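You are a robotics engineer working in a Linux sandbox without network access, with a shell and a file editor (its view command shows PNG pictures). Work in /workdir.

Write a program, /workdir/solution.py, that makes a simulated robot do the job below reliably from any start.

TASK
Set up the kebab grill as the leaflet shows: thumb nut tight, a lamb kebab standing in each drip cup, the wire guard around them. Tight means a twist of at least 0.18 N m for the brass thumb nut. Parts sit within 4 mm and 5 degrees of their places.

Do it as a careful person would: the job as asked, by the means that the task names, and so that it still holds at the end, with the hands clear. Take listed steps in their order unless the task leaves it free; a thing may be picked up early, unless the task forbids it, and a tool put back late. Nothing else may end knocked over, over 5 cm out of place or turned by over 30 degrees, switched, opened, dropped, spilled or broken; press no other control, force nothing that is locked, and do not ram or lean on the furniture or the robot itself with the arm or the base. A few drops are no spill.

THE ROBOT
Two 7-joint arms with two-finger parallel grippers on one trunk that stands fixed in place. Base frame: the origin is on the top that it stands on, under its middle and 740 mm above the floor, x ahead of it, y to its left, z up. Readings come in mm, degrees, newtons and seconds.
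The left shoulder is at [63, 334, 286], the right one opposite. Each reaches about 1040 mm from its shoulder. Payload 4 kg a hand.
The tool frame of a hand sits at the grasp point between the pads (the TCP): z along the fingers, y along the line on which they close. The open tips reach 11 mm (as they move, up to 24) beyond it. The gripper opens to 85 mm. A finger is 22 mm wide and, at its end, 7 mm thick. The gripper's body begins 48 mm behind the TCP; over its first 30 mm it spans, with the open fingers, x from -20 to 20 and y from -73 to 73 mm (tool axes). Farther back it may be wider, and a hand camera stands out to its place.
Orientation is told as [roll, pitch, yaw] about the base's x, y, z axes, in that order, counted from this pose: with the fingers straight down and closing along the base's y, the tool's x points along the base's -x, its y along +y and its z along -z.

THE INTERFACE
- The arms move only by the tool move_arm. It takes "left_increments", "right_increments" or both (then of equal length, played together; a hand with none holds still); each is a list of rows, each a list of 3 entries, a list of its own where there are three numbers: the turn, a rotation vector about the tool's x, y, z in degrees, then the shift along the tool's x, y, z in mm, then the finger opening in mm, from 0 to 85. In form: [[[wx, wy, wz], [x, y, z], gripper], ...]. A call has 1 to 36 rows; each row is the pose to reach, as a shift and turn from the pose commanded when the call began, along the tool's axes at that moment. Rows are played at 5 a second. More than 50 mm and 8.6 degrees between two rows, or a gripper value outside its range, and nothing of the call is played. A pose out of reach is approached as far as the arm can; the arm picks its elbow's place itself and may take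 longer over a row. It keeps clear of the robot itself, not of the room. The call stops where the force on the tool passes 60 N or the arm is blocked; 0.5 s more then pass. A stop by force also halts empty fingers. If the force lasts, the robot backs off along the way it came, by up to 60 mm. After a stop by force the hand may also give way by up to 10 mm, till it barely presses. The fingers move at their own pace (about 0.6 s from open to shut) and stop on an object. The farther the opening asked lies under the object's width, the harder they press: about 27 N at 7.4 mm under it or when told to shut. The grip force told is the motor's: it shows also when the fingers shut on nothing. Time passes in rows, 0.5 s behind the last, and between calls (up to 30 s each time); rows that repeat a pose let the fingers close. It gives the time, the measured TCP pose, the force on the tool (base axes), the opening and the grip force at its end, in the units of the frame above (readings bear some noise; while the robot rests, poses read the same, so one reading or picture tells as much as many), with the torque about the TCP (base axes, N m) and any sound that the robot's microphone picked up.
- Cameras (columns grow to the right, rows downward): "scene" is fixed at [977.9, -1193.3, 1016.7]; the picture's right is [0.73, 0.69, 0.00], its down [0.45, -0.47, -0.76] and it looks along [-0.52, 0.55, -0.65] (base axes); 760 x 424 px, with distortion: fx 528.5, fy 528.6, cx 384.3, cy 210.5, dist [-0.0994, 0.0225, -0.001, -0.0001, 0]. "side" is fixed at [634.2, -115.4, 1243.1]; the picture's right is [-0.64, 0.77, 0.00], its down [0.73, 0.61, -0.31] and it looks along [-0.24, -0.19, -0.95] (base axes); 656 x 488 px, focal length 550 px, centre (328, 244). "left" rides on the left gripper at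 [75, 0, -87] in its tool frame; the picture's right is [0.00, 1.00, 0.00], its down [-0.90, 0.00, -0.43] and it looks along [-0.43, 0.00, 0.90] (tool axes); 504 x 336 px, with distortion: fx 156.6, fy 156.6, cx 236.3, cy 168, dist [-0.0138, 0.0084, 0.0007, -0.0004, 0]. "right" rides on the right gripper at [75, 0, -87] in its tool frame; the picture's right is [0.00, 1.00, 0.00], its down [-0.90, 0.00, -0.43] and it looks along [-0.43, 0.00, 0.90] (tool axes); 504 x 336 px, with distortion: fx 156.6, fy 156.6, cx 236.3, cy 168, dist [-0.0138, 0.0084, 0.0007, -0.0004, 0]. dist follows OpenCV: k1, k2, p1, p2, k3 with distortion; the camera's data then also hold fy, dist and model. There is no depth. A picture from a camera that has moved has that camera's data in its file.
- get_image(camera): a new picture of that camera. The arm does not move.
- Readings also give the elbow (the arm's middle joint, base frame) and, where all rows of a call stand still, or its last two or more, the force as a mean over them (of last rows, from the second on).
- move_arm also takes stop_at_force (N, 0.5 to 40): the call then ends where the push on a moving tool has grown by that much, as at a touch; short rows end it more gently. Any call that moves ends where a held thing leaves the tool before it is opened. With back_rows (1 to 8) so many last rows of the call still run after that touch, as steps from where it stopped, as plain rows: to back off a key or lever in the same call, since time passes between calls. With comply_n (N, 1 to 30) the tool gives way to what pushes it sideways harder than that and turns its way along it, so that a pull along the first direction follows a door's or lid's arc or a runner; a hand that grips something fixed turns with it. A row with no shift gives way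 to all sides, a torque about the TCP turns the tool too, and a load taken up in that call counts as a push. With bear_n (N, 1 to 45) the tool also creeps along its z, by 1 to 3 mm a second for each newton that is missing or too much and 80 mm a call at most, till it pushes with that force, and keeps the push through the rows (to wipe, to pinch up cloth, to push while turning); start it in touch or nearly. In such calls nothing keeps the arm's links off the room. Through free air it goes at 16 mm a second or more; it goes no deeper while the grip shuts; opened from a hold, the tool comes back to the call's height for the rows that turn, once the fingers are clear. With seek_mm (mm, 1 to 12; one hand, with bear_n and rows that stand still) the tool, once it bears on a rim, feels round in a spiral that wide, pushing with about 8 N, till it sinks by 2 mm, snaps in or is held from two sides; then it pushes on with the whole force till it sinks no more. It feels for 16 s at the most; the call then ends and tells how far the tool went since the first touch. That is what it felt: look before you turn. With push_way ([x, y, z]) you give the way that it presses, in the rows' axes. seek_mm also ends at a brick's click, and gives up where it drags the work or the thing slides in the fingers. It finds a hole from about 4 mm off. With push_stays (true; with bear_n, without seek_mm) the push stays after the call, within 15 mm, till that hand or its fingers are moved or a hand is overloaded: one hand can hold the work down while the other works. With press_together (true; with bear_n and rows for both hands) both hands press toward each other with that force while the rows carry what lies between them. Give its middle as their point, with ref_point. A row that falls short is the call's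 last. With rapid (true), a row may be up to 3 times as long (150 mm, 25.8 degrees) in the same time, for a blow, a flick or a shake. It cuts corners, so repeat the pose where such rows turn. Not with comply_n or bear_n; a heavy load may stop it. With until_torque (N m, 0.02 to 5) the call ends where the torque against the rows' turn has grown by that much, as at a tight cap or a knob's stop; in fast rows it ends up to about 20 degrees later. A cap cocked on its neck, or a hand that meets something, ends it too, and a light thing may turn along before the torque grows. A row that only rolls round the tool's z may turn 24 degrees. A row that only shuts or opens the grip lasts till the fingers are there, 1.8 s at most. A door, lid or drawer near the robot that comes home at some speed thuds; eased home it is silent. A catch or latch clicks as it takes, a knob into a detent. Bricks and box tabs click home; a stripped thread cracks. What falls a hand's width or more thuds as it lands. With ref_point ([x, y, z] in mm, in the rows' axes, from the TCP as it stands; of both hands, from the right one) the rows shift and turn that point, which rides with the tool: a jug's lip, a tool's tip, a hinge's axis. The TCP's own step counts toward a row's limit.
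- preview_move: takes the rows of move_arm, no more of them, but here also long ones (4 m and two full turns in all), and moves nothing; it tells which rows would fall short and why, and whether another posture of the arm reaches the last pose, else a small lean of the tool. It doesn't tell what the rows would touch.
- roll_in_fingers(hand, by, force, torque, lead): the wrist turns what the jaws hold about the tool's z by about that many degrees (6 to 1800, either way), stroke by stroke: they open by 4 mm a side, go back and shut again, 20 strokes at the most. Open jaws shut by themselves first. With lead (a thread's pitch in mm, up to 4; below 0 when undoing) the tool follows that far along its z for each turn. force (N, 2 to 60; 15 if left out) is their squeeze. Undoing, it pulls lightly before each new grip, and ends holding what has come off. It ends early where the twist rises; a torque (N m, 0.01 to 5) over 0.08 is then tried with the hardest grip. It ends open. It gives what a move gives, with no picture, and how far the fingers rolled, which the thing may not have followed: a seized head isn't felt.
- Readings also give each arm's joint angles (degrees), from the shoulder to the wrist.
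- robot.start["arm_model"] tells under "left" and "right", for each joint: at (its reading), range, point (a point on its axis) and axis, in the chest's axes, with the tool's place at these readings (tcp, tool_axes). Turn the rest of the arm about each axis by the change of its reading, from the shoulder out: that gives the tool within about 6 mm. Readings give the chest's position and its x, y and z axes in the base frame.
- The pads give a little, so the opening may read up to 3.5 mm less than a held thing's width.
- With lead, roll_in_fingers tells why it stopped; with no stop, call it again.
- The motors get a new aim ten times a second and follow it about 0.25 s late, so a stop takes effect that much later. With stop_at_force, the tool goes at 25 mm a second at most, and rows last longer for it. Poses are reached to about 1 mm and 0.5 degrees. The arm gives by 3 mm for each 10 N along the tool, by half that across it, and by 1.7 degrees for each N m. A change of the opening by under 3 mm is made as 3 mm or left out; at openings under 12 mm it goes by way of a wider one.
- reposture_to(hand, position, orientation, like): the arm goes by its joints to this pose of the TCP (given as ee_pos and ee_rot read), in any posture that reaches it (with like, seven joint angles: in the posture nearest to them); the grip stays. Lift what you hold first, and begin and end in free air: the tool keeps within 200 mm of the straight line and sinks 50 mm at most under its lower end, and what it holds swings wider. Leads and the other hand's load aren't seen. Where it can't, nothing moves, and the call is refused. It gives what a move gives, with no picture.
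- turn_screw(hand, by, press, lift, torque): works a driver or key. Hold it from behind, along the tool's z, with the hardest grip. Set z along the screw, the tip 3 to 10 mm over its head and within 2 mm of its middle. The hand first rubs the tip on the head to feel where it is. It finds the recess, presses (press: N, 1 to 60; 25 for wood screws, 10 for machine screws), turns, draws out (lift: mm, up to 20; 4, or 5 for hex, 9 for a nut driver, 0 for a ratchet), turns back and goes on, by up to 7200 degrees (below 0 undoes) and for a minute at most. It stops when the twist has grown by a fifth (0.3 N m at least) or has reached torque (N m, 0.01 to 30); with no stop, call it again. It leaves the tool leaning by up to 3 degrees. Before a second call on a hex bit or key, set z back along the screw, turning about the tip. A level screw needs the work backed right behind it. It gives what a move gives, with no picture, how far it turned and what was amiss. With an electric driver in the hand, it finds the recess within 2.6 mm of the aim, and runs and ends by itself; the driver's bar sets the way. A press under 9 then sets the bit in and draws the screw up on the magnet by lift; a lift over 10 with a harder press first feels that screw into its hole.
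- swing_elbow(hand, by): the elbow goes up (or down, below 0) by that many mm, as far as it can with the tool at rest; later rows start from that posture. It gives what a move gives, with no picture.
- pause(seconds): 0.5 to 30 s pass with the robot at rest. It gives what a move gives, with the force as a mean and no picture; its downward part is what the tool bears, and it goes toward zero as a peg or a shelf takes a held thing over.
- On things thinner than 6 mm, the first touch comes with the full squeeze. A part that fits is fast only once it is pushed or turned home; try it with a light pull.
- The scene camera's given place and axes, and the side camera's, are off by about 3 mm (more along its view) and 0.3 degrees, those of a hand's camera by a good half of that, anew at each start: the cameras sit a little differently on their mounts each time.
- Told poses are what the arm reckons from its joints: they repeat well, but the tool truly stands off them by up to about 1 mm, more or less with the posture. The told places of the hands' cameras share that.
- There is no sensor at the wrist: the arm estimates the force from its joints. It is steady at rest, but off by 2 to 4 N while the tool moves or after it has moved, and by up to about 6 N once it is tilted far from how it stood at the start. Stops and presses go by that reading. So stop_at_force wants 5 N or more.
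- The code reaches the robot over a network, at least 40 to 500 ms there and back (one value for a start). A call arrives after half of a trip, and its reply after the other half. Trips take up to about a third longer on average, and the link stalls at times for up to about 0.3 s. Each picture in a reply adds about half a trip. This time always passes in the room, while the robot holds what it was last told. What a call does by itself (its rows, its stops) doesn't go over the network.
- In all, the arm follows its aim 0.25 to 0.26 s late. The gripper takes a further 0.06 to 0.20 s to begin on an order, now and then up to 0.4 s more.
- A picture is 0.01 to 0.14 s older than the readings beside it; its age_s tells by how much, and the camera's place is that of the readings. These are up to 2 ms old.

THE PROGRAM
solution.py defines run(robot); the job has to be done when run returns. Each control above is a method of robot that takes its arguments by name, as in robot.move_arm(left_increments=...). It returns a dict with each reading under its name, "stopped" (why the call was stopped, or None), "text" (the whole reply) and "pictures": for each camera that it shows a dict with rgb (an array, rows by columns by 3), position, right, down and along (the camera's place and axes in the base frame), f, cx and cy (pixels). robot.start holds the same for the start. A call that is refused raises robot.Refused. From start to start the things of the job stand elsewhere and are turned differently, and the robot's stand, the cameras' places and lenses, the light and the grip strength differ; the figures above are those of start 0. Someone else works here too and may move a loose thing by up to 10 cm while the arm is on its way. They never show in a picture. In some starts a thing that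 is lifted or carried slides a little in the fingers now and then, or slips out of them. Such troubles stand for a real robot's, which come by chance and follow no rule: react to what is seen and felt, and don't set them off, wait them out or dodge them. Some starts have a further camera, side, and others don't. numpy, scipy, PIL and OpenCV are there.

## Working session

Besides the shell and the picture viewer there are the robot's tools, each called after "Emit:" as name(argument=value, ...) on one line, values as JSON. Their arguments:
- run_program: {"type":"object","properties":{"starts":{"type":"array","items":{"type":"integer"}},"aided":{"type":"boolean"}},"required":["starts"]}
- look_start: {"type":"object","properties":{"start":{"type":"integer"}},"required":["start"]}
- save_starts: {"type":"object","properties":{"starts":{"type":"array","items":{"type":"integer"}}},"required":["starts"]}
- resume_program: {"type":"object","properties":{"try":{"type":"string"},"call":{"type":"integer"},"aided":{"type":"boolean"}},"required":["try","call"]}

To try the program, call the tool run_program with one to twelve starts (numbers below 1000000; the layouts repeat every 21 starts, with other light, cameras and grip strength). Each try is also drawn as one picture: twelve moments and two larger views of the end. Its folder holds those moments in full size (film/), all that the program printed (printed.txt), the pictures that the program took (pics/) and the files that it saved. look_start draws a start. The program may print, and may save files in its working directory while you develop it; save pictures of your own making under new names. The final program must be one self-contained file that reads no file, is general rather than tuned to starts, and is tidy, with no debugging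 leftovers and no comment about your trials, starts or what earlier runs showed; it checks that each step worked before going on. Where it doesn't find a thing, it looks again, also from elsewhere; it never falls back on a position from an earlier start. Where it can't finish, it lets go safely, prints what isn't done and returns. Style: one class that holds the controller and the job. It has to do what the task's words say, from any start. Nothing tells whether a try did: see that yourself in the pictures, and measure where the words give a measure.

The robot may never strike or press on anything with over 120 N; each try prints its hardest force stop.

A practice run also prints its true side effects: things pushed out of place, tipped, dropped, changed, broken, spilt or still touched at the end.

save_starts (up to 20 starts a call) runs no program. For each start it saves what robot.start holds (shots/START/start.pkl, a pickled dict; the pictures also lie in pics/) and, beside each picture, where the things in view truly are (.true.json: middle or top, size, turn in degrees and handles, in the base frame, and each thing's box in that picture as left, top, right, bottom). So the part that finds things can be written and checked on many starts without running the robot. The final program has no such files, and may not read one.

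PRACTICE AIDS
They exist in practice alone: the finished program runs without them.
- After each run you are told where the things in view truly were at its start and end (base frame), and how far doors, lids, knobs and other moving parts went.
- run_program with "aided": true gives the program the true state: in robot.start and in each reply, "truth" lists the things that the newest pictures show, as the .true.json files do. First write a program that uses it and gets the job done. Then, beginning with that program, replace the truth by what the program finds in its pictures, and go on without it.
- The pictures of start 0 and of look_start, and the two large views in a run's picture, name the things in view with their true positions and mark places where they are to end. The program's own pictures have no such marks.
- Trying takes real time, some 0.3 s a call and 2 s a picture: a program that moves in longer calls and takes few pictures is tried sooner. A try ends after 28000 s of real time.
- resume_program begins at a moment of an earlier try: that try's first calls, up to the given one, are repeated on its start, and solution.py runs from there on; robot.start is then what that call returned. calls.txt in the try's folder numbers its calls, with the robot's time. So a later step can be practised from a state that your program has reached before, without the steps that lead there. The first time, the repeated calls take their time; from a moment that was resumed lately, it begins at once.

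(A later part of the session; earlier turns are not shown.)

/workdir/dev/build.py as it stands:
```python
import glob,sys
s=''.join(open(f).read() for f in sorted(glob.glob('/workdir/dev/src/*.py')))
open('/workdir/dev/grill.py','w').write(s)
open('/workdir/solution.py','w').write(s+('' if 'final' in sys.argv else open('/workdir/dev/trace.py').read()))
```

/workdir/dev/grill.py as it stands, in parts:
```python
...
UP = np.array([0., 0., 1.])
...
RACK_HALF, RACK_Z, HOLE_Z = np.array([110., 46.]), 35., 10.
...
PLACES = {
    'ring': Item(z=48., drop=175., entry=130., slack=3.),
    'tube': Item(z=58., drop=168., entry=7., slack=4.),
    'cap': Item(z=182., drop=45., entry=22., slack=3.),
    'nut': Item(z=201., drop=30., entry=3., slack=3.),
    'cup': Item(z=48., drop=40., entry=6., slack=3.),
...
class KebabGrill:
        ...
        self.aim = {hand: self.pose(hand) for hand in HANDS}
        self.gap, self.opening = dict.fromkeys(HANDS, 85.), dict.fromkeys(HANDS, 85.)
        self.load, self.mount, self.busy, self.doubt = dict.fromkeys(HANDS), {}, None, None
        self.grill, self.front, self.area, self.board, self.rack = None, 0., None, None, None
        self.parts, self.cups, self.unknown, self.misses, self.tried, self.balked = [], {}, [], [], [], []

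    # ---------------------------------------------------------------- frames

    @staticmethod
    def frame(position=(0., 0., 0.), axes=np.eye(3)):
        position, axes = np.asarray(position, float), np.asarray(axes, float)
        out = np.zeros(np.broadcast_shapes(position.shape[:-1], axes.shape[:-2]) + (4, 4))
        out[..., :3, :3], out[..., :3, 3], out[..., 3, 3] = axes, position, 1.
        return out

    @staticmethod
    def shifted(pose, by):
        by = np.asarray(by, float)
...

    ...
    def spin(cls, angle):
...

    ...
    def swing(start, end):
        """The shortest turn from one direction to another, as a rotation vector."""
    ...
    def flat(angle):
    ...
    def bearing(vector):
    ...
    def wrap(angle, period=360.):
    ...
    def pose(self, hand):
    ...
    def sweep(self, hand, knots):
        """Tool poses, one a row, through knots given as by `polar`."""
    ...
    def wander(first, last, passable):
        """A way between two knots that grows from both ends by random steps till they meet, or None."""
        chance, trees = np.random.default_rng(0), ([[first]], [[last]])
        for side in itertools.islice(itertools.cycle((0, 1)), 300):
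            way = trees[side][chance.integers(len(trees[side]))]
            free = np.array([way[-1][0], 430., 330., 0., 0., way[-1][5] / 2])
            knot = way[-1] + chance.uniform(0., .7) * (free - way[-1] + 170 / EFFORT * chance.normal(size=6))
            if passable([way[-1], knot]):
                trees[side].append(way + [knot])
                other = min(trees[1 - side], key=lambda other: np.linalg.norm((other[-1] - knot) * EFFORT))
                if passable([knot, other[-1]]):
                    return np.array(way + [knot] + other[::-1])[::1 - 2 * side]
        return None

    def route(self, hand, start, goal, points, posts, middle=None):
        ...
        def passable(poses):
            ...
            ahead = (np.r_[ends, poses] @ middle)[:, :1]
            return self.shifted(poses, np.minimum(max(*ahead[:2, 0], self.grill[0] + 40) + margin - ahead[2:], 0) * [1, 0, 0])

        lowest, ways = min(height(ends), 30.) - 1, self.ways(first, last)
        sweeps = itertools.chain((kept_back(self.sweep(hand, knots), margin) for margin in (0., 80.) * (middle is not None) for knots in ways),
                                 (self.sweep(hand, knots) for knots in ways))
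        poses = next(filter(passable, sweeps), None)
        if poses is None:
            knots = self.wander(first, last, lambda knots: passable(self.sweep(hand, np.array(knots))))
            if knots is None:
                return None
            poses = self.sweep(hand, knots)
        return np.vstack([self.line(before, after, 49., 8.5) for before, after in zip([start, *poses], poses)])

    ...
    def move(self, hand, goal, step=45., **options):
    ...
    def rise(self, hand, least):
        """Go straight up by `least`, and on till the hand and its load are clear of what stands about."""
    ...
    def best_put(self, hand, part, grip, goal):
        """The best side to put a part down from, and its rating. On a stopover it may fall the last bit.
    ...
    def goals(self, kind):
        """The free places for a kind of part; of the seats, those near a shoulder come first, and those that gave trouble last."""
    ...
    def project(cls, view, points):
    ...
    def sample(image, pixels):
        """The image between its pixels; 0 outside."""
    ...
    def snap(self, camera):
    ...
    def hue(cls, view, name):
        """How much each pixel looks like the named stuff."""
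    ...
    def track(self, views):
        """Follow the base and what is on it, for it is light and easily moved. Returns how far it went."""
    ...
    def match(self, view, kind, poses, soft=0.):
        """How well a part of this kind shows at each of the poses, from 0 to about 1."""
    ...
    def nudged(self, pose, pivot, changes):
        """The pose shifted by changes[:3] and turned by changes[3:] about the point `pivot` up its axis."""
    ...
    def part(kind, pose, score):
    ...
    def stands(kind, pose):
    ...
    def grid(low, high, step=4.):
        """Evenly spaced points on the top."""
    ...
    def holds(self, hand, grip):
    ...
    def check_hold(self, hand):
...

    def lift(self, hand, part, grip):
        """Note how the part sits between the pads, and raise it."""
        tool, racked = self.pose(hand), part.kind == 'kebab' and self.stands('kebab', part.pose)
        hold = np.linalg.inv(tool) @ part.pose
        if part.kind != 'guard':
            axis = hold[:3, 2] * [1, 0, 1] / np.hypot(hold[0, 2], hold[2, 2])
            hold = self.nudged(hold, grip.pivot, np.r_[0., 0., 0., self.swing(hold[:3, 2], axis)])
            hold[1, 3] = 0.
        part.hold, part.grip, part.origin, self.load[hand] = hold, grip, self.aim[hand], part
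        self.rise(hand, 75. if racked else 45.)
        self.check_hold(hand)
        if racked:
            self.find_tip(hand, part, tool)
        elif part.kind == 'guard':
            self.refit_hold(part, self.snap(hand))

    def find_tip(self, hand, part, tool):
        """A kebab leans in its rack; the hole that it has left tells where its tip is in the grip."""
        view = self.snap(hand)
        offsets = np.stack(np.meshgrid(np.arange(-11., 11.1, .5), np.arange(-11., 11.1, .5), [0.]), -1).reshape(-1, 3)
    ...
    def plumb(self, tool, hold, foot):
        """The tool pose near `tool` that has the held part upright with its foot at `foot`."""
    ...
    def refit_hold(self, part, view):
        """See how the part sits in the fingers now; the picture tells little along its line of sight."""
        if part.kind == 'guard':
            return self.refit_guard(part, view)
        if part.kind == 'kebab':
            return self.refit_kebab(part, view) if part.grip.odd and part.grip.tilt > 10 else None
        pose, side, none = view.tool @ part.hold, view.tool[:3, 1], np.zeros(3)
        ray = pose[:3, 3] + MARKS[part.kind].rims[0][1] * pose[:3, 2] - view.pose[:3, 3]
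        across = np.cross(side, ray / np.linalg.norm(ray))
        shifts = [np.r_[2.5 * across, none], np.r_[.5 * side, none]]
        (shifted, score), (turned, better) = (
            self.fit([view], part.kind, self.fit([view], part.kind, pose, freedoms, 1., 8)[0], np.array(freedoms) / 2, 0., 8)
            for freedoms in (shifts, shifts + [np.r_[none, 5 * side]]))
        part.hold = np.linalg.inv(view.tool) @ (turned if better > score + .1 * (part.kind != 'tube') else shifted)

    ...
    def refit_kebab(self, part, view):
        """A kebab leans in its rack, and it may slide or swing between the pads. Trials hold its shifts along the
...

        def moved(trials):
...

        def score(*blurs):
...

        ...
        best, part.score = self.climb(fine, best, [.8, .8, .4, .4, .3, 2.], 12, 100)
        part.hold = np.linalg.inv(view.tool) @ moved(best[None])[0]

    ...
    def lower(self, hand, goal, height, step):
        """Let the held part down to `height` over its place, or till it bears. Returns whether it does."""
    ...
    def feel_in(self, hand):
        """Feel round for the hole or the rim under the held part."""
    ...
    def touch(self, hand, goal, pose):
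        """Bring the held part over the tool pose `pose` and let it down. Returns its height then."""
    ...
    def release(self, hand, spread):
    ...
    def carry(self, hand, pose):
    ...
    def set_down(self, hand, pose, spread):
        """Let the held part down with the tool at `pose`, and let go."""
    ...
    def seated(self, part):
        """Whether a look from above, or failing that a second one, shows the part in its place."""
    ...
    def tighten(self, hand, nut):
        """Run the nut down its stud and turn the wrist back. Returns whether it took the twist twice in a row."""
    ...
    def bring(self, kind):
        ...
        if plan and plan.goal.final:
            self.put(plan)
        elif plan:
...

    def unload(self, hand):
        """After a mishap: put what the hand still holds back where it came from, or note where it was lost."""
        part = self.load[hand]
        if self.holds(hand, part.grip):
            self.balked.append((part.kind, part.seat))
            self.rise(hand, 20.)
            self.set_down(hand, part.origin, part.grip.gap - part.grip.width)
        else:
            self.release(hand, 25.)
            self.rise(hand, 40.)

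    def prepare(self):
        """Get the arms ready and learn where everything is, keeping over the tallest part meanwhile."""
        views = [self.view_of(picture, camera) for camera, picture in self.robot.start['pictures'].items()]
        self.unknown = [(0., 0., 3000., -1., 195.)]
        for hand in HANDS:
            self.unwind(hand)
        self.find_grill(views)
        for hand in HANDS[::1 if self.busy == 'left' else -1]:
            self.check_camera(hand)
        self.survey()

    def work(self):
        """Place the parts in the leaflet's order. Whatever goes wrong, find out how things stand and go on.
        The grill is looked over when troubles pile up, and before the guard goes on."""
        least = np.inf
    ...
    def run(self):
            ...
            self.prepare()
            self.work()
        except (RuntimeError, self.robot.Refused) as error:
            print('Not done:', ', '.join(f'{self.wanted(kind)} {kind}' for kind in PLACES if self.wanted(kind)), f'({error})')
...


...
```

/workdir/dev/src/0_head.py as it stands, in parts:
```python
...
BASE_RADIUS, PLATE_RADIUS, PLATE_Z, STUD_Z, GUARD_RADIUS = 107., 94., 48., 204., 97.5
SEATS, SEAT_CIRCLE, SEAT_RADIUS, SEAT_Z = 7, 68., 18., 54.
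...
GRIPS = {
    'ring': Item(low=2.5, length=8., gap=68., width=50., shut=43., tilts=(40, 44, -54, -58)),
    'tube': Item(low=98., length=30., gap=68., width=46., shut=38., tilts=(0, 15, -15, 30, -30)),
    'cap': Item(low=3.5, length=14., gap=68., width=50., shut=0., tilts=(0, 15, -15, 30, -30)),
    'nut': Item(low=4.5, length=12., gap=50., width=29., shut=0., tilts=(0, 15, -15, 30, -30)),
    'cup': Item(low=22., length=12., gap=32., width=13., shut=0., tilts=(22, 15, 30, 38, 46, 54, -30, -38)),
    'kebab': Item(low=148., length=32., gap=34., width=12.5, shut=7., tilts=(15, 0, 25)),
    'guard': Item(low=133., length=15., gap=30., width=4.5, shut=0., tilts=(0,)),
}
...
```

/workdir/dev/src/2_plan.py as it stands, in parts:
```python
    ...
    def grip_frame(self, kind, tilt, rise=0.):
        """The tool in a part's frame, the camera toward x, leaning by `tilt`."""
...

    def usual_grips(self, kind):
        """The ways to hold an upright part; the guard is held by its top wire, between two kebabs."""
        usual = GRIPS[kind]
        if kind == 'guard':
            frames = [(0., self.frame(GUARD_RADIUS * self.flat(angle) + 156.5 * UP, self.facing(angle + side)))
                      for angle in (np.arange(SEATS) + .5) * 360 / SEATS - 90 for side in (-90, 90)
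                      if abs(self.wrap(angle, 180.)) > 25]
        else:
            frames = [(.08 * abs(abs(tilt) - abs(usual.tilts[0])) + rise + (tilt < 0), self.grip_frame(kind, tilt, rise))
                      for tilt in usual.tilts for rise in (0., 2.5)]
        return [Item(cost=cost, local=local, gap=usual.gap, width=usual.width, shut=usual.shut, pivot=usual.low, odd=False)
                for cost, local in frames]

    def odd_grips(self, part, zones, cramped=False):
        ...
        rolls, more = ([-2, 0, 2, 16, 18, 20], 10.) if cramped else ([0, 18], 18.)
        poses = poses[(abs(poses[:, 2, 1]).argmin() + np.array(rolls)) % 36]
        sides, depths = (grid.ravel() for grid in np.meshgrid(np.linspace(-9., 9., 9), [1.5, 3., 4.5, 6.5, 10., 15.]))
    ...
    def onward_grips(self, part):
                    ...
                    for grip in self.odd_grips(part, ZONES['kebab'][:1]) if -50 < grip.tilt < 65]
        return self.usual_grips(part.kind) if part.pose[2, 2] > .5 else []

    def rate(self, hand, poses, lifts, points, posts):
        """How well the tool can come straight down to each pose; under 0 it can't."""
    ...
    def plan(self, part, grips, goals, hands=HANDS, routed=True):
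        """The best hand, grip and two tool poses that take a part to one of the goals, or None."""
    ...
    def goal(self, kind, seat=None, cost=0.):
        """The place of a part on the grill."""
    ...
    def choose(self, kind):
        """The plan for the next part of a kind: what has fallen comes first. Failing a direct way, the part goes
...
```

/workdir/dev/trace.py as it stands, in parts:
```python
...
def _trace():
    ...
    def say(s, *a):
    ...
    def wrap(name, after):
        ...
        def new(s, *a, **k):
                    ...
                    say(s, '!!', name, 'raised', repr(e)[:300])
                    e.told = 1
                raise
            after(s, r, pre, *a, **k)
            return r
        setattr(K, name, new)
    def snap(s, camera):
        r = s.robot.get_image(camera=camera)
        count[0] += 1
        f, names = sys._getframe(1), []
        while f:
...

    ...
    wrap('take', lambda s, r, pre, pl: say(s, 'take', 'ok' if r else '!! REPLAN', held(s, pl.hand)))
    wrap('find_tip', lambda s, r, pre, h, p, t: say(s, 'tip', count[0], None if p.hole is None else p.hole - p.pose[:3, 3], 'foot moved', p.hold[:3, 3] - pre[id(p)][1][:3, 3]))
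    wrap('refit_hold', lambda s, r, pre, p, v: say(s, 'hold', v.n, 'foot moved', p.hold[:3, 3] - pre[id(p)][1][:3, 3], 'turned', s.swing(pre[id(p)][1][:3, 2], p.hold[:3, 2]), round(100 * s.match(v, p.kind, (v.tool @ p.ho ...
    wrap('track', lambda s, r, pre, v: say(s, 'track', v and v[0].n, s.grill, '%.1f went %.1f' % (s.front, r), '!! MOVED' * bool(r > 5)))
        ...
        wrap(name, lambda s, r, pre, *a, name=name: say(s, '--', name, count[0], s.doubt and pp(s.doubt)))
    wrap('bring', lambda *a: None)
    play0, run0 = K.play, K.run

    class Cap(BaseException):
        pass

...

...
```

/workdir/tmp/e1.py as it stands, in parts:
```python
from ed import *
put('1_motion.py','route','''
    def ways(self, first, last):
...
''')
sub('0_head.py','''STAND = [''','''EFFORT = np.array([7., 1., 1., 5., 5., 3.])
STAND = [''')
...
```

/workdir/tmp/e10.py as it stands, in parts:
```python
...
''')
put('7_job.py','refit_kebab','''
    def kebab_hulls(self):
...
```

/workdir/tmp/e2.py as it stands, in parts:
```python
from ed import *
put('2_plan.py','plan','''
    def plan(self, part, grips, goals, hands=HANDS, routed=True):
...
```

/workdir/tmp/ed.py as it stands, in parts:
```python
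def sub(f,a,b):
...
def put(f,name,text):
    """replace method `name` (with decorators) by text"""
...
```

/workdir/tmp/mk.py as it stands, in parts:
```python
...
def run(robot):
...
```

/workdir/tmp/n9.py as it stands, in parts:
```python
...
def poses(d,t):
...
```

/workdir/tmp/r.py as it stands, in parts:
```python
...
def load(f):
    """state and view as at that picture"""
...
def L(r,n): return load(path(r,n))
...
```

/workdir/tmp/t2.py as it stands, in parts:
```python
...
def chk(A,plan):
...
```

```bash
cd /workdir/tmp; cat > e3.py <<'EOF'
from ed import *
put('2_plan.py','usual_grips','''
    def usual_grips(self, kind):
        """The ways to hold an upright part; the guard is held by its top band, between two kebabs and off its tabs."""
        usual, spots = GRIPS[kind], [np.eye(4)]
        if kind == 'guard':
            spots = [self.frame(GUARD_RADIUS * self.flat(angle), self.spin(angle + side))
                     for angle in (np.arange(SEATS) + .5) * 360 / SEATS - 90 for side in (-90, 90) if abs(self.wrap(angle, 180.)) > 25]
        return [Item(cost=.08 * abs(abs(tilt) - abs(usual.tilts[0])) + rise + (tilt < 0), local=spot @ self.grip_frame(kind, tilt, rise),
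                     gap=usual.gap, width=usual.width, shut=usual.shut, pivot=usual.low, tilt=tilt, odd=False)
                for spot in spots for tilt in usual.tilts for rise in ((0.,) if kind == 'guard' else (0., 2.5))]
''')
sub('0_head.py',"'guard': Item(low=133., length=15., gap=30., width=4.5, shut=0., tilts=(0,)),","'guard': Item(low=132.6, length=15., gap=30., width=4.5, shut=0., tilts=(0, 18, -18, 33, -33)),")
sub('2_plan.py','''        poses = poses[(abs(poses[:, 2, 1]).argmin() + np.array(rolls)) % 36]''','''        poses = poses[(abs(poses[:, 2, 1]).argmin() + np.array(rolls)) % len(poses)]''')
sub('2_plan.py','''        return self.usual_grips(part.kind) if part.pose[2, 2] > .5 else []

    def rate''','''        return [grip for grip in self.usual_grips(part.kind) if part.pose[2, 2] > .5 and not (part.kind == 'guard' and grip.tilt)]

    def rate''')
EOF
python e3.py; cd ..; python dev/build.py; cd tmp; cat > t3.py <<'EOF'
from r import *
exec(open('t2.py').read().split('for run')[0])
A,v=L('036_start16',119); print(A.area,[ (p.kind,p.pose[:3,3]) for p in A.parts if not p.placed], A.rack[:3,3],A.board[:3,3])
t=time.time(); plan=A.choose('guard'); print(time.time()-t, plan.grip.tilt, plan.goal.final, (plan.put@np.linalg.inv(plan.grip.local))[:3,3]); chk(A,plan)
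g=plan.part; g.pose=plan.put@np.linalg.inv(plan.grip.local)
t=time.time(); plan=A.choose('guard'); print(time.time()-t, plan.grip.tilt, plan.goal.final, (plan.put@np.linalg.inv(plan.grip.local))[:3,3]); chk(A,plan)
EOF
python t3.py
```

```text
(np.float64(100.0), np.float64(40.0), np.float64(1160.0)) [('guard', array([ 249.1, 1100. ,    0.8]))] [294.3 796.   -0. ] [294.1 309.    0. ]
1.4155466556549072 -18 False [240. 980.   0.]
   left guard [ 167.3 1042.   232.8] [158.6 926.  203.7] False score 11.2 rows 4 0.0s [] [ 81.4 720.1 232.8  11.  -14.2  40.7] [ 80.6 604.2 203.7  11.4 -13.9  39.4] slack [30.5 30.5 30.5]
1.129791021347046 0 True [246.3 601.4  40. ]
   left guard [225.5 883.6 231.4] [185.4 525.3 418.4] None score 7.9 rows 12 0.1s [] [ 73.4 577.9 231.4   0.    0.  -81.9] [ 57.3 232.2 418.4   0.    0.  -96. ] slack [ 17.7   4.2 -10.3]
```

```bash
cd /workdir/tmp; cat > e4.py <<'EOF'
from ed import *
put('7_job.py','lift','''
    def lift(self, hand, part, grip):
        """Note how the part sits between the pads, and raise it."""
        racked = part.kind == 'kebab' and self.stands('kebab', part.pose)
        hold = np.linalg.inv(self.pose(hand)) @ part.pose
        if part.kind != 'guard':
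            axis = hold[:3, 2] * [1, 0, 1] / np.hypot(hold[0, 2], hold[2, 2])
            hold = self.nudged(hold, grip.pivot, np.r_[0., 0., 0., self.swing(hold[:3, 2], axis)])
            hold[1, 3] = 0.
        vars(part).update(hold=hold, grip=grip, origin=self.aim[hand], hole=None, seat=None, mishaps=0)
        self.load[hand] = part
        self.rise(hand, 75. if racked else 45.)
        self.check_hold(hand)
        if part.kind in ('kebab', 'guard'):
            view = self.snap(hand)
            self.refit_hold(part, view)
            if racked and part.pose[2, 3] < RACK_Z:
                part.hole = self.find_hole(view, part.pose[:3, 3] * [1, 1, 0])
''')
put('7_job.py','find_tip','''
    def find_hole(self, view, near):
        """Where the tip of a kebab stood in the rack, by the dark hole that it has left."""
        spots = self.grid(near - 11, near + 11, .5).reshape(-1, 3)
        spots, around = spots[np.linalg.norm(spots - near, axis=1) < 11], self.flat(np.arange(0., 360., 45.))
        hole, rim = (self.sample(self.hue(view, 'light'), self.project(view, spots[:, None] + RACK_Z * UP + radius * around))
                     for radius in (.7, 6.))
        return spots[np.argmax(np.quantile(rim, .25, axis=1) - hole.mean(axis=1))] + HOLE_Z * UP
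''')
sub('7_job.py',"if part.grip.odd and part.grip.tilt > 10 else None","if part.grip.shut else None")
sub('7_job.py','''        part.hold = np.linalg.inv(view.tool) @ moved(best[None])[0]''','''        if part.score > 10:
            part.hold = np.linalg.inv(view.tool) @ moved(best[None])[0]''')
put('7_job.py','insert','''
    def sight(self, hand, part, goal):
        """The tool pose that has the held part in its place, by a picture; by another one if the part has slipped."""
        for _ in range(3):
            before, view = part.hold, self.snap(hand)
            self.refit_hold(part, view)
            if goal.final and part.kind != 'guard' and self.track([view]) > 15:
                raise RuntimeError('the grill was moved')
            place = self.goal(part.kind, goal.seat) if goal.final else goal
            pose = self.plumb(self.aim[hand], part.hold, place.pose[:3, 3])
            if np.linalg.norm((part.hold - before)[:3, 3]) < 5:
                break
            self.move(hand, self.shifted(pose, max(goal.drop, self.height(hand, goal)) * UP), 10.)
        return pose

    def insert(self, hand, part, goal):
        """Aim the held part and let it down all the way, feeling for its place if it catches."""
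        for _ in range(3):
            pose, depth = self.sight(hand, part, goal), PLACES[part.kind].slack
            if part.kind == 'nut':
                depth = self.touch(hand, goal, self.shifted(pose, 4.5 * pose[:3, 1])) - 1.4
            if depth < self.touch(hand, goal, pose) < goal.entry + 6:
                self.feel_in(hand)
                self.lower(hand, goal, -8., 2.5 if goal.entry > 50 else 1.4)
            height = self.height(hand, goal)
            if height < depth:
                return
            self.move(hand, self.shifted(self.aim[hand], (goal.drop - height if part.kind == 'guard' else 18) * UP), 10.)
        raise RuntimeError(f'the {part.kind} does not go into its place')

    def spear(self, hand, kebab, goal):
        """Let the held kebab down into its hole; if its tip catches, try all round. A picture has to show
        that it went into the hole, not down beside the cup's sleeve."""
        for aside in np.r_[np.zeros((1, 3)), 3 * self.flat([180., 0., 60., 240., 120., 300.])]:
            pose = self.sight(hand, kebab, goal)
            hole = (pose @ kebab.hold)[:2, 3]
            height = self.touch(hand, goal, self.shifted(pose, self.spin(self.bearing(pose[:3, 0])) @ aside))
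            if height < PLACES['kebab'].slack:
                self.refit_hold(kebab, self.snap(hand))
                if np.linalg.norm((self.pose(hand) @ kebab.hold)[:2, 3] - hole) < 6 and abs(self.height(hand, goal)) < 8:
                    return
            self.move(hand, self.shifted(self.aim[hand], (goal.drop - height) * UP), 10.)
        raise RuntimeError('the kebab does not go into its place')
''')
put('7_job.py','put','''
    def put(self, hand, goal, pose):
        """Bring the held part to its place on the grill, with the tool at about `pose`, let go and see that it's there."""
        part = self.load[hand]
        part.seat = goal.seat
        self.carry(hand, self.plumb(pose, part.hold, goal.pose[:3, 3] + goal.drop * UP))
        (self.spear if part.kind == 'kebab' else self.insert)(hand, part, goal)
        self.release(hand, goal.spread)
        tight = part.kind == 'nut' and self.tighten(hand, part)
        self.rise(hand, 50.)
        if not (tight if part.kind == 'nut' else self.seated(part)):
            raise RuntimeError(f'the {part.kind} does not sit as it should')
        part.placed, self.doubt = True, None
        if part.kind == 'cup':
            self.cups[goal.seat] = part
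''')
sub('7_job.py',"self.put(plan)","self.put(plan.hand, plan.goal, plan.put)")
put('7_job.py','unload','''
    def unload(self, hand):
        """After a mishap: note where the part was lost, or put it back where it came from. A kebab is first tried at another seat."""
        part = self.load[hand]
        if not self.holds(hand, part.grip):
            self.release(hand, 25.)
            self.rise(hand, 40.)
            return
        self.balked.append((part.kind, part.seat))
        self.rise(hand, 20.)
        part.mishaps += 1
        if part.kind == 'kebab' and part.seat is not None and part.mishaps < 3:
            held = Item(local=np.linalg.inv(part.hold), width=part.grip.width)
            for goal in self.goals('kebab'):
                rating, pose = self.best_put(hand, part, held, goal)
                if rating > 0:
                    return self.put(hand, goal, pose)
        if part.hole is None:
            return self.set_down(hand, part.origin, part.grip.gap - part.grip.width)
        hole = Item(pose=self.frame(part.hole), drop=50., entry=RACK_Z - HOLE_Z, final=False)
        self.carry(hand, self.plumb(part.origin, part.hold, part.hole + hole.drop * UP))
        self.spear(hand, part, hole)
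        self.release(hand, 12.)
        self.rise(hand, 50.)
''')
sub('7_job.py','''            self.work()
        except (RuntimeError, self.robot.Refused) as error:''','''            self.work()
        except Exception as error:''')
t='/workdir/dev/trace.py'
sub(t,'''    wrap('find_tip', lambda s, r, pre, h, p, t: say(s, 'tip', count[0], None if p.hole is None else p.hole - p.pose[:3, 3], 'foot moved', p.hold[:3, 3] - pre[id(p)][1][:3, 3]))
''','''    wrap('find_hole', lambda s, r, pre, v, n: say(s, 'hole', count[0], r - n))
''')
sub(t,'''round(100 * s.match(v, p.kind, (v.tool @ p.hold)[None], .7)[0])))''','''round(100 * s.match(v, p.kind, (v.tool @ p.hold)[None], .7)[0]),
                                                     'score %.0f' % p.score * (p.kind == 'kebab'), '!! WEAK' * bool(p.kind == 'kebab' and p.score < 14)))''')
sub(t,'''        r = s.robot.get_image(camera=camera)
''','''        r = s.robot.get_image(camera=camera)
        s.now = {**s.now, **r}
''')
sub(t,"    wrap('bring', lambda *a: None)\n","    wrap('bring', lambda *a: None)\n    wrap('work', lambda *a: None)\n    wrap('wander', lambda s, r, pre, *a: say(s, 'wander', None if r is None else len(r)))\n")
sub(t,"e.told = 1","e.told = 1\n                    if not isinstance(e, RuntimeError):\n                        import traceback\n                        say(s, traceback.format_exc())")
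EOF
python e4.py; sed -i 's/    @staticmethod\n    def wander/XX/' ../dev/src/1_motion.py; python - <<'EOF'
from ed import *
sub('1_motion.py','''    @staticmethod
    def wander(first, last, passable):''','''    def wander(self, first, last, passable):''')
sub('1_motion.py','''            if passable([way[-1], knot]):''','''            if passable(np.array([way[-1], knot])):''')
sub('1_motion.py','''                if passable([knot, other[-1]]):''','''                if passable(np.array([knot, other[-1]])):''')
sub('1_motion.py','passable(self.sweep(hand, np.array(knots)))','passable(self.sweep(hand, knots))')
EOF
cd ..; python dev/build.py; python -c "import solution"; python -m pyflakes dev/grill.py 2>/dev/null; grep -n "get_image" runs/036_start0/calls.txt | head -2; sed -n 1,60p tmp/b2.py
```

```text
5:5 9.5 s get_image
7:7 11.5 s get_image
def body(A):
    """the whole job, with parts let go on the way as practice"""
    import os
    rng=np.random.default_rng(int(A.now['left_ee_pos'][0]*10)%1000+SEED)
    left=dict(DROPS); K=type(A); play=K.play; state={'n':None}
    lift=K.lift
    def lift2(s,hand,part,grip):
        state['n']=None
        if left.get(part.kind,0)>0 and not part.fallen and rng.random()<left[part.kind]/s.wanted(part.kind)*1.5:
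            left[part.kind]-=1; state['n']=int(rng.integers(2,11))
        return lift(s,hand,part,grip)
    def play2(s,hand,poses,**o):
        if state['n'] is None or not s.load[hand]: return play(s,hand,poses,**o)
        n=state['n']
        if len(poses)<n: state['n']-=len(poses); return play(s,hand,poses,**o)
        state['n']=None; play(s,hand,poses[:n],**o)
        part=s.load[hand]; print('DROP',part.kind,(s.pose(hand)@part.hold)[:3,3].round(),'t',round(s.now['time']))
        s.fingers(hand,part.grip.width+5); s.fingers(hand,part.grip.shut); s.now['stopped']='let go'
        return True
    K.lift=lift2; K.play=play2
    A.run()
SEED=0
DROPS={'cup':2,'kebab':3}
```

```bash
cd /workdir/tmp; cat mk.py; echo ------; cat exp.py; echo -----; cat show.py; nproc
```

```text
"""python tmp/mk.py RUN PICTURE body.py : a solution.py that restores the state of that picture and runs body(A)"""
import sys,glob,pickle,base64,subprocess
sys.path.insert(0,'/workdir/tmp')
subprocess.run(['python','/workdir/dev/build.py'])
f=glob.glob(f'/workdir/runs/{sys.argv[1]}/{int(sys.argv[2]):03d}_*.pkl')[0]
st=pickle.load(open(f,'rb'))['state']
s=open('/workdir/solution.py').read()+'\n'+open(sys.argv[3]).read()+f'''
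def run(robot):
    import pickle,base64
    A=KebabGrill(robot); aim=A.aim
    A.__dict__.update(pickle.loads(base64.b64decode({base64.b64encode(pickle.dumps(st))!r})))
    A.aim=aim
    body(A)
'''
open('/workdir/solution.py','w').write(s)
------
"""python tmp/exp.py body.py : a solution.py that runs body(A) from the start"""
import sys,subprocess
subprocess.run(['python','/workdir/dev/build.py'])
s=open('/workdir/solution.py').read()+'\n'+open(sys.argv[1]).read()+'''
def run(robot):
    body(KebabGrill(robot))
'''
open('/workdir/solution.py','w').write(s)
-----
from r import *
r=sys.argv[1]; ns=[int(a) for a in sys.argv[2:]]
sc=1.5 if len(ns)<=4 else 1
sheet([cv2.resize(L(r,n)[1].rgb.astype(np.uint8),None,fx=sc,fy=sc,interpolation=cv2.INTER_CUBIC) for n in ns],2 if len(ns)<=4 else 3,labels=ns)
2
```

```bash
cd /workdir/runs; ls 036_start9/*.pkl | sed -n 72,82p; grep -n get_image 036_start9/calls.txt | sed -n 76,79p; grep -n "choose kebab" 036_start9/log.txt | head -3; ls ../tmp/b*.py
```

```text
036_start9/072_find_tip_kebab.pkl
036_start9/073_insert_kebab.pkl
036_start9/074_seated_kebab.pkl
036_start9/075_seated_kebab.pkl
036_start9/076_take_kebab.pkl
036_start9/077_take_kebab.pkl
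036_start9/078_find_tip_kebab.pkl
036_start9/079_insert_kebab.pkl
036_start9/080_seated_kebab.pkl
036_start9/081_seated_kebab.pkl
036_start9/082_seated_kebab.pkl
379:379 950.1 s get_image
382:382 957.7 s get_image
391:391 972.7 s get_image
393:393 976.6 s get_image
113:[886|40] == choose kebab[ 208.7 -134.5   10. ]/0 seat 4 right score 15.9 lean 15>15 
123:[934|41] == choose kebab[236.3 -75.2  10. ]/0 seat 3 left score 15.6 lean 15>15 
142:[1055|48] == choose kebab[358.2 -82.8  10. ]/0 seat 3 left score 15.2 lean 15>15 
../tmp/b.py
../tmp/b1.py
../tmp/b2.py
```

```bash
cd /workdir; cat > tmp/b3.py <<'EOF'
def body(A):
    global CAP
    CAP=A.now['time']+330
    K=type(A); spear=K.spear; n=[0]
    def spear2(s,hand,k,goal):
        n[0]+=1
        if n[0] in (2,3,4): raise RuntimeError('practice')
        return spear(s,hand,k,goal)
    K.spear=spear2
    A.doubt=None; A.prepare=lambda:None
    A.run()
EOF
python tmp/mk.py 036_start9 76 tmp/b3.py
```

```text
(no output)
```

Emit:
resume_program(try="036_start9", call=379, aided=true)

```text
start 9: the program ran to its end; ended at 974 s after 7 calls; force stops 0; side effects: none; picture: runs/037_start9/film.png
truly, at the start (base frame, mm): orange grill base middle [244.0, -309.0, 102.0], turned 88.0 degrees; ceramic ring middle [215.0, -479.0, 19.0], turned 90.0 degrees; glass tube middle [230.0, -661.0, 75.0], turned 178.0 degrees; tube cap middle [172.0, -555.0, 17.0], turned -111.0 degrees; drip cup middle [153.0, -741.0, 18.0], turned -149.0 degrees; lamb kebab middle [383.0, -129.0, 100.0], turned 90.0 degrees; drip cup middle [375.0, -627.0, 27.0], turned 90.0 degrees; lamb kebab middle [323.0, -132.0, 100.0], turned 140.0 degrees; drip cup middle [375.0, -553.0, 27.0], turned 90.0 degrees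; lamb kebab middle [263.0, -129.0, 100.0], turned -170.0 degrees; drip cup middle [455.0, -422.0, 17.0], turned -71.0 degrees; lamb kebab middle [207.0, -133.0, 100.0], turned -120.0 degrees; drip cup middle [286.0, -769.0, 17.0], turned 53.0 degrees; lamb kebab middle [357.0, -81.0, 100.0], turned -70.0 degrees; drip cup middle [381.0, -755.0, 22.0], turned 180.0 degrees; lamb kebab middle [297.0, -77.0, 100.0], turned -20.0 degrees
truly, at the end (base frame, mm): orange grill base middle [244.0, -309.0, 102.0], turned 88.0 degrees; ceramic ring middle [244.0, -309.0, 56.0], turned 98.0 degrees; glass tube middle [243.0, -309.0, 123.0], turned -164.0 degrees; tube cap middle [244.0, -309.0, 189.0], turned -54.0 degrees; drip cup middle [183.0, -278.0, 65.0], turned -74.0 degrees; lamb kebab middle [383.0, -129.0, 100.0], turned 90.0 degrees; drip cup middle [285.0, -363.0, 65.0], turned -173.0 degrees; lamb kebab middle [323.0, -134.0, 100.0], turned 140.0 degrees; drip cup middle [312.0, -310.0, 65.0], turned 169.0 degrees; lamb kebab middle [263.0, -130.0, 100.0], turned -170.0 degrees; drip cup middle [289.0, -256.0, 65.0], turned 27.0 degrees; lamb kebab middle [178.0, -338.0, 148.0], turned -152.0 degrees; drip cup middle [183.0, -336.0, 65.0], turned 101.0 degrees; lamb kebab middle [357.0, -82.0, 100.0], turned -70.0 degrees; drip cup middle [232.0, -242.0, 65.0], turned 170.0 degrees; lamb kebab middle [297.0, -78.0, 100.0], turned -20.0 degrees
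Not done: 6 kebab, 1 guard (Can't get local object 'body.<locals>.<lambda>')
```

```bash
cd /workdir; sed -i 's/A.prepare=lambda:None/K.prepare=lambda s:None/' tmp/b3.py; python tmp/mk.py 036_start9 76 tmp/b3.py
```

```text
(no output)
```

Emit:
resume_program(try="036_start9", call=379, aided=true)

```text
start 9: the program ran to its end; ended at 1283 s after 160 calls; force stops 0; side effects: kebab4 is still touched; picture: runs/038_start9/film.png
truly, at the start (base frame, mm): orange grill base middle [244.0, -309.0, 102.0], turned 88.0 degrees; ceramic ring middle [215.0, -479.0, 19.0], turned 90.0 degrees; glass tube middle [230.0, -661.0, 75.0], turned 178.0 degrees; tube cap middle [172.0, -555.0, 17.0], turned -111.0 degrees; drip cup middle [153.0, -741.0, 18.0], turned -149.0 degrees; lamb kebab middle [383.0, -129.0, 100.0], turned 90.0 degrees; drip cup middle [375.0, -627.0, 27.0], turned 90.0 degrees; lamb kebab middle [323.0, -132.0, 100.0], turned 140.0 degrees; drip cup middle [375.0, -553.0, 27.0], turned 90.0 degrees; lamb kebab middle [263.0, -129.0, 100.0], turned -170.0 degrees; drip cup middle [455.0, -422.0, 17.0], turned -71.0 degrees; lamb kebab middle [207.0, -133.0, 100.0], turned -120.0 degrees; drip cup middle [286.0, -769.0, 17.0], turned 53.0 degrees; lamb kebab middle [357.0, -81.0, 100.0], turned -70.0 degrees; drip cup middle [381.0, -755.0, 22.0], turned 180.0 degrees; lamb kebab middle [297.0, -77.0, 100.0], turned -20.0 degrees
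truly, at the end (base frame, mm): orange grill base middle [244.0, -309.0, 102.0], turned 88.0 degrees; ceramic ring middle [244.0, -309.0, 56.0], turned 98.0 degrees; glass tube middle [243.0, -309.0, 123.0], turned -164.0 degrees; tube cap middle [244.0, -309.0, 189.0], turned -54.0 degrees; drip cup middle [183.0, -278.0, 65.0], turned -74.0 degrees; lamb kebab middle [309.0, -307.0, 148.0], turned 119.0 degrees; drip cup middle [285.0, -363.0, 65.0], turned -173.0 degrees; lamb kebab middle [323.0, -135.0, 100.0], turned 140.0 degrees; drip cup middle [312.0, -311.0, 65.0], turned 169.0 degrees; lamb kebab middle [264.0, -131.0, 100.0], turned -170.0 degrees; drip cup middle [288.0, -256.0, 65.0], turned 27.0 degrees; lamb kebab middle [178.0, -338.0, 148.0], turned -151.0 degrees; drip cup middle [183.0, -336.0, 65.0], turned 101.0 degrees; lamb kebab middle [358.0, -237.0, 268.0], turned -133.0 degrees; drip cup middle [232.0, -242.0, 65.0], turned 170.0 degrees; lamb kebab middle [288.0, -261.0, 148.0], turned -81.0 degrees
TIME CAP
```

```bash
cd /workdir; cut -c1-200 runs/038_start9/log.txt
```

```text
[950|1] == choose kebab[236.3 -75.2  10. ]/0 seat 3 right score 15.7 lean 15>15 
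[965|2] examine [1] kebab[237.  -77.4  10. ]/0 moved [ 0.7 -2.3  0. ] [57.]
[968|2] examine [1, 2] kebab[237. -77.  10.]/0 moved [-0.   0.5  0. ] [54. 52.]
[982|3] hold 3 foot moved [-1.1 -1.4  0.1] turned [ 0.2 -0.1 -0. ] 5 score 30 
[982|3] hole 3 [-2.5 -4.5 10. ]
[982|3] take ok op 12.9 F [0.2, -1.0, -1.2] stop 
[992|5] hold 4 foot moved [-0.1  0.9  0. ] turned [-0.2  0.1  0. ] 13 score 29 
[992|5] track 4 [ 243.7 -309.1    0. ] -1.4 went 0.3 
[1008|5] lower height 0.5 op 12.9 F [0.1, -0.5, 2.4] stop stopped in row 5 (right hand 
[1008|6] hold 5 foot moved [-0.3  0.1  0.1] turned [ 0.  -0.1 -0. ] 12 score 28 
[1016|6] track 6 [ 244.  -309.3    0. ] -1.3 went 0.4 
[1022|6] seated 7 kebab[ 183.1 -278.6   58. ]/3 [0. 0. 0.] [64.] 
[1022|8] wander 8
[1022|10] == choose kebab[358.2 -82.8  10. ]/0 seat 5 right score 15.8 lean 15>15 
[1029|10] examine [8] kebab[357.5 -83.7  10. ]/0 moved [-0.7 -0.9  0. ] [60.]
[1032|10] examine [8, 9] kebab[356.4 -82.6  10. ]/0 moved [-1.1  1.1  0. ] [55. 66.]
[1046|11] hold 10 foot moved [ 2.5 -0.3 -1.8] turned [-0.   1.3  0. ] 1 score 34 
[1046|11] hole 10 [-1.5  2.  10. ]
[1046|11] take ok op 12.9 F [-0.7, -1.7, -2.8] stop 
[1059|12] !! bring raised RuntimeError('practice')
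[1068|12] !! unload raised RuntimeError('practice')
[1077|12] !! unload raised RuntimeError('practice')
[1089|14] hold 11 foot moved [ 0.  -0.5  0.2] turned [ 0.1  0.  -0. ] 1 score 33 
[1105|14] lower height 0.7 op 12.9 F [-2.0, -0.1, 2.5] stop stopped in row 7 (right han 
[1105|16] hold 12 foot moved [ 0.3 -0.1  0. ] turned [ 0.   0.2 -0. ] 1 score 31 
[1110|16] -- unload 12 kebab[354.7 -80.7  10.6]/0
[1125|17] track 13 [ 244.5 -309.7    0. ] -1.4 went 0.8 
[1134|17] track 17 [ 243.8 -309.5    0. ] -1.6 went 0.8 
[1141|18] seated 18 kebab[ 181.5 -337.6   58. ]/3 [0. 0. 0.] [70.] 
[1141|18] -- search [355.  -81.  100.6] 18 fallen [] missing []
[1141|19] == choose kebab[299.  -75.2  10. ]/0 seat 1 right score 16.0 lean 15>15 
[1148|19] examine [19] kebab[298.6 -75.1  10. ]/0 moved [-0.4  0.1  0. ] [61.]
[1151|19] examine [19, 20] kebab[298.6 -75.1  10. ]/0 moved [ 0. -0.  0.] [61. 50.]
[1166|20] hold 21 foot moved [-3.2 -1.5 -0.2] turned [ 0.1 -0.9 -0. ] 8 score 28 
[1166|20] hole 21 [-3.5 -5.5 10. ]
[1166|20] take ok op 13.3 F [-2.1, -1.9, -2.6] stop 
[1172|22] hold 22 foot moved [-0.1  0.4  0.7] turned [-0.1 -0.   0. ] 13 score 32 
[1172|22] track 22 [ 243.9 -309.1    0. ] -1.4 went 0.6 
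[1190|22] lower height 0.5 op 13.3 F [-0.5, -1.2, -0.1] stop stopped in row 6 (right ha 
[1190|24] hold 23 foot moved [-0.8  0.6  0.3] turned [-0.1 -0.2  0. ] 15 score 33 
[1196|24] track 24 [ 243.8 -309.6    0. ] -1.5 went 0.7 
[1201|24] seated 25 kebab[ 288.4 -256.7   58. ]/3 [0. 0. 0.] [62.] 
[1201|25] wander 3
[1201|25] wander 6
[1201|26] == choose kebab[ 380.6 -126.8   10. ]/0 seat 0 right score 15.9 lean 15>15 
[1205|26] examine [26] kebab[ 378.9 -126.3   10. ]/0 moved [-1.7  0.5  0. ] [63.]
[1213|26] examine [26, 27] kebab[ 380.1 -127.8   10. ]/0 moved [ 1.1 -1.5  0. ] [53. 58.]
[1228|27] hold 28 foot moved [ 4.7 -1.5 -0.8] turned [ 0.5  1.7 -0.1] 8 score 35 
[1228|27] hole 28 [ 4.5 -4.  10. ]
[1228|27] take ok op 12.9 F [0.7, 0.6, -3.3] stop 
[1232|28] hold 29 foot moved [ 1.   0.1 -0.4] turned [0.  0.6 0. ] 18 score 34 
[1232|28] track 29 [ 244.5 -309.     0. ] -1.6 went 1.0 
[1246|28] lower height -0.6 op 12.9 F [0.8, 0.4, 0.9] stop stopped in row 7 (right hand) 
[1246|29] hold 30 foot moved [ 0.2 -0.1  0.1] turned [ 0.   0.1 -0. ] 17 score 35 
[1253|30] track 31 [ 243.8 -309.8    0. ] -1.2 went 1.5 
[1258|30] seated 32 kebab[ 311.1 -310.9   58. ]/3 [0. 0. 0.] [39.] 
[1258|31] wander None
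[1258|32] == choose kebab[359.1 -84.7  10. ]/0 seat 5 right score 16.0 lean 15>15 
[1263|32] examine [33] kebab[358.4 -84.7  10. ]/0 moved [-0.7  0.   0. ] [67.]
[1266|32] examine [33, 34] kebab[358.7 -84.5  10. ]/0 moved [0.3 0.2 0. ] [67. 61.]
[1276|33] hold 35 foot moved [ 1.7 -1.1 -0.3] turned [ 0.2  0.6 -0. ] 11 score 29 
[1276|33] hole 35 [-3.  3. 10.]
[1276|33] take ok op 13.3 F [-0.2, 0.7, -2.2] stop 
[1283|34] END ring:0 tube:0 cap:0 nut:0 cup:0 kebab:3 guard:1
```

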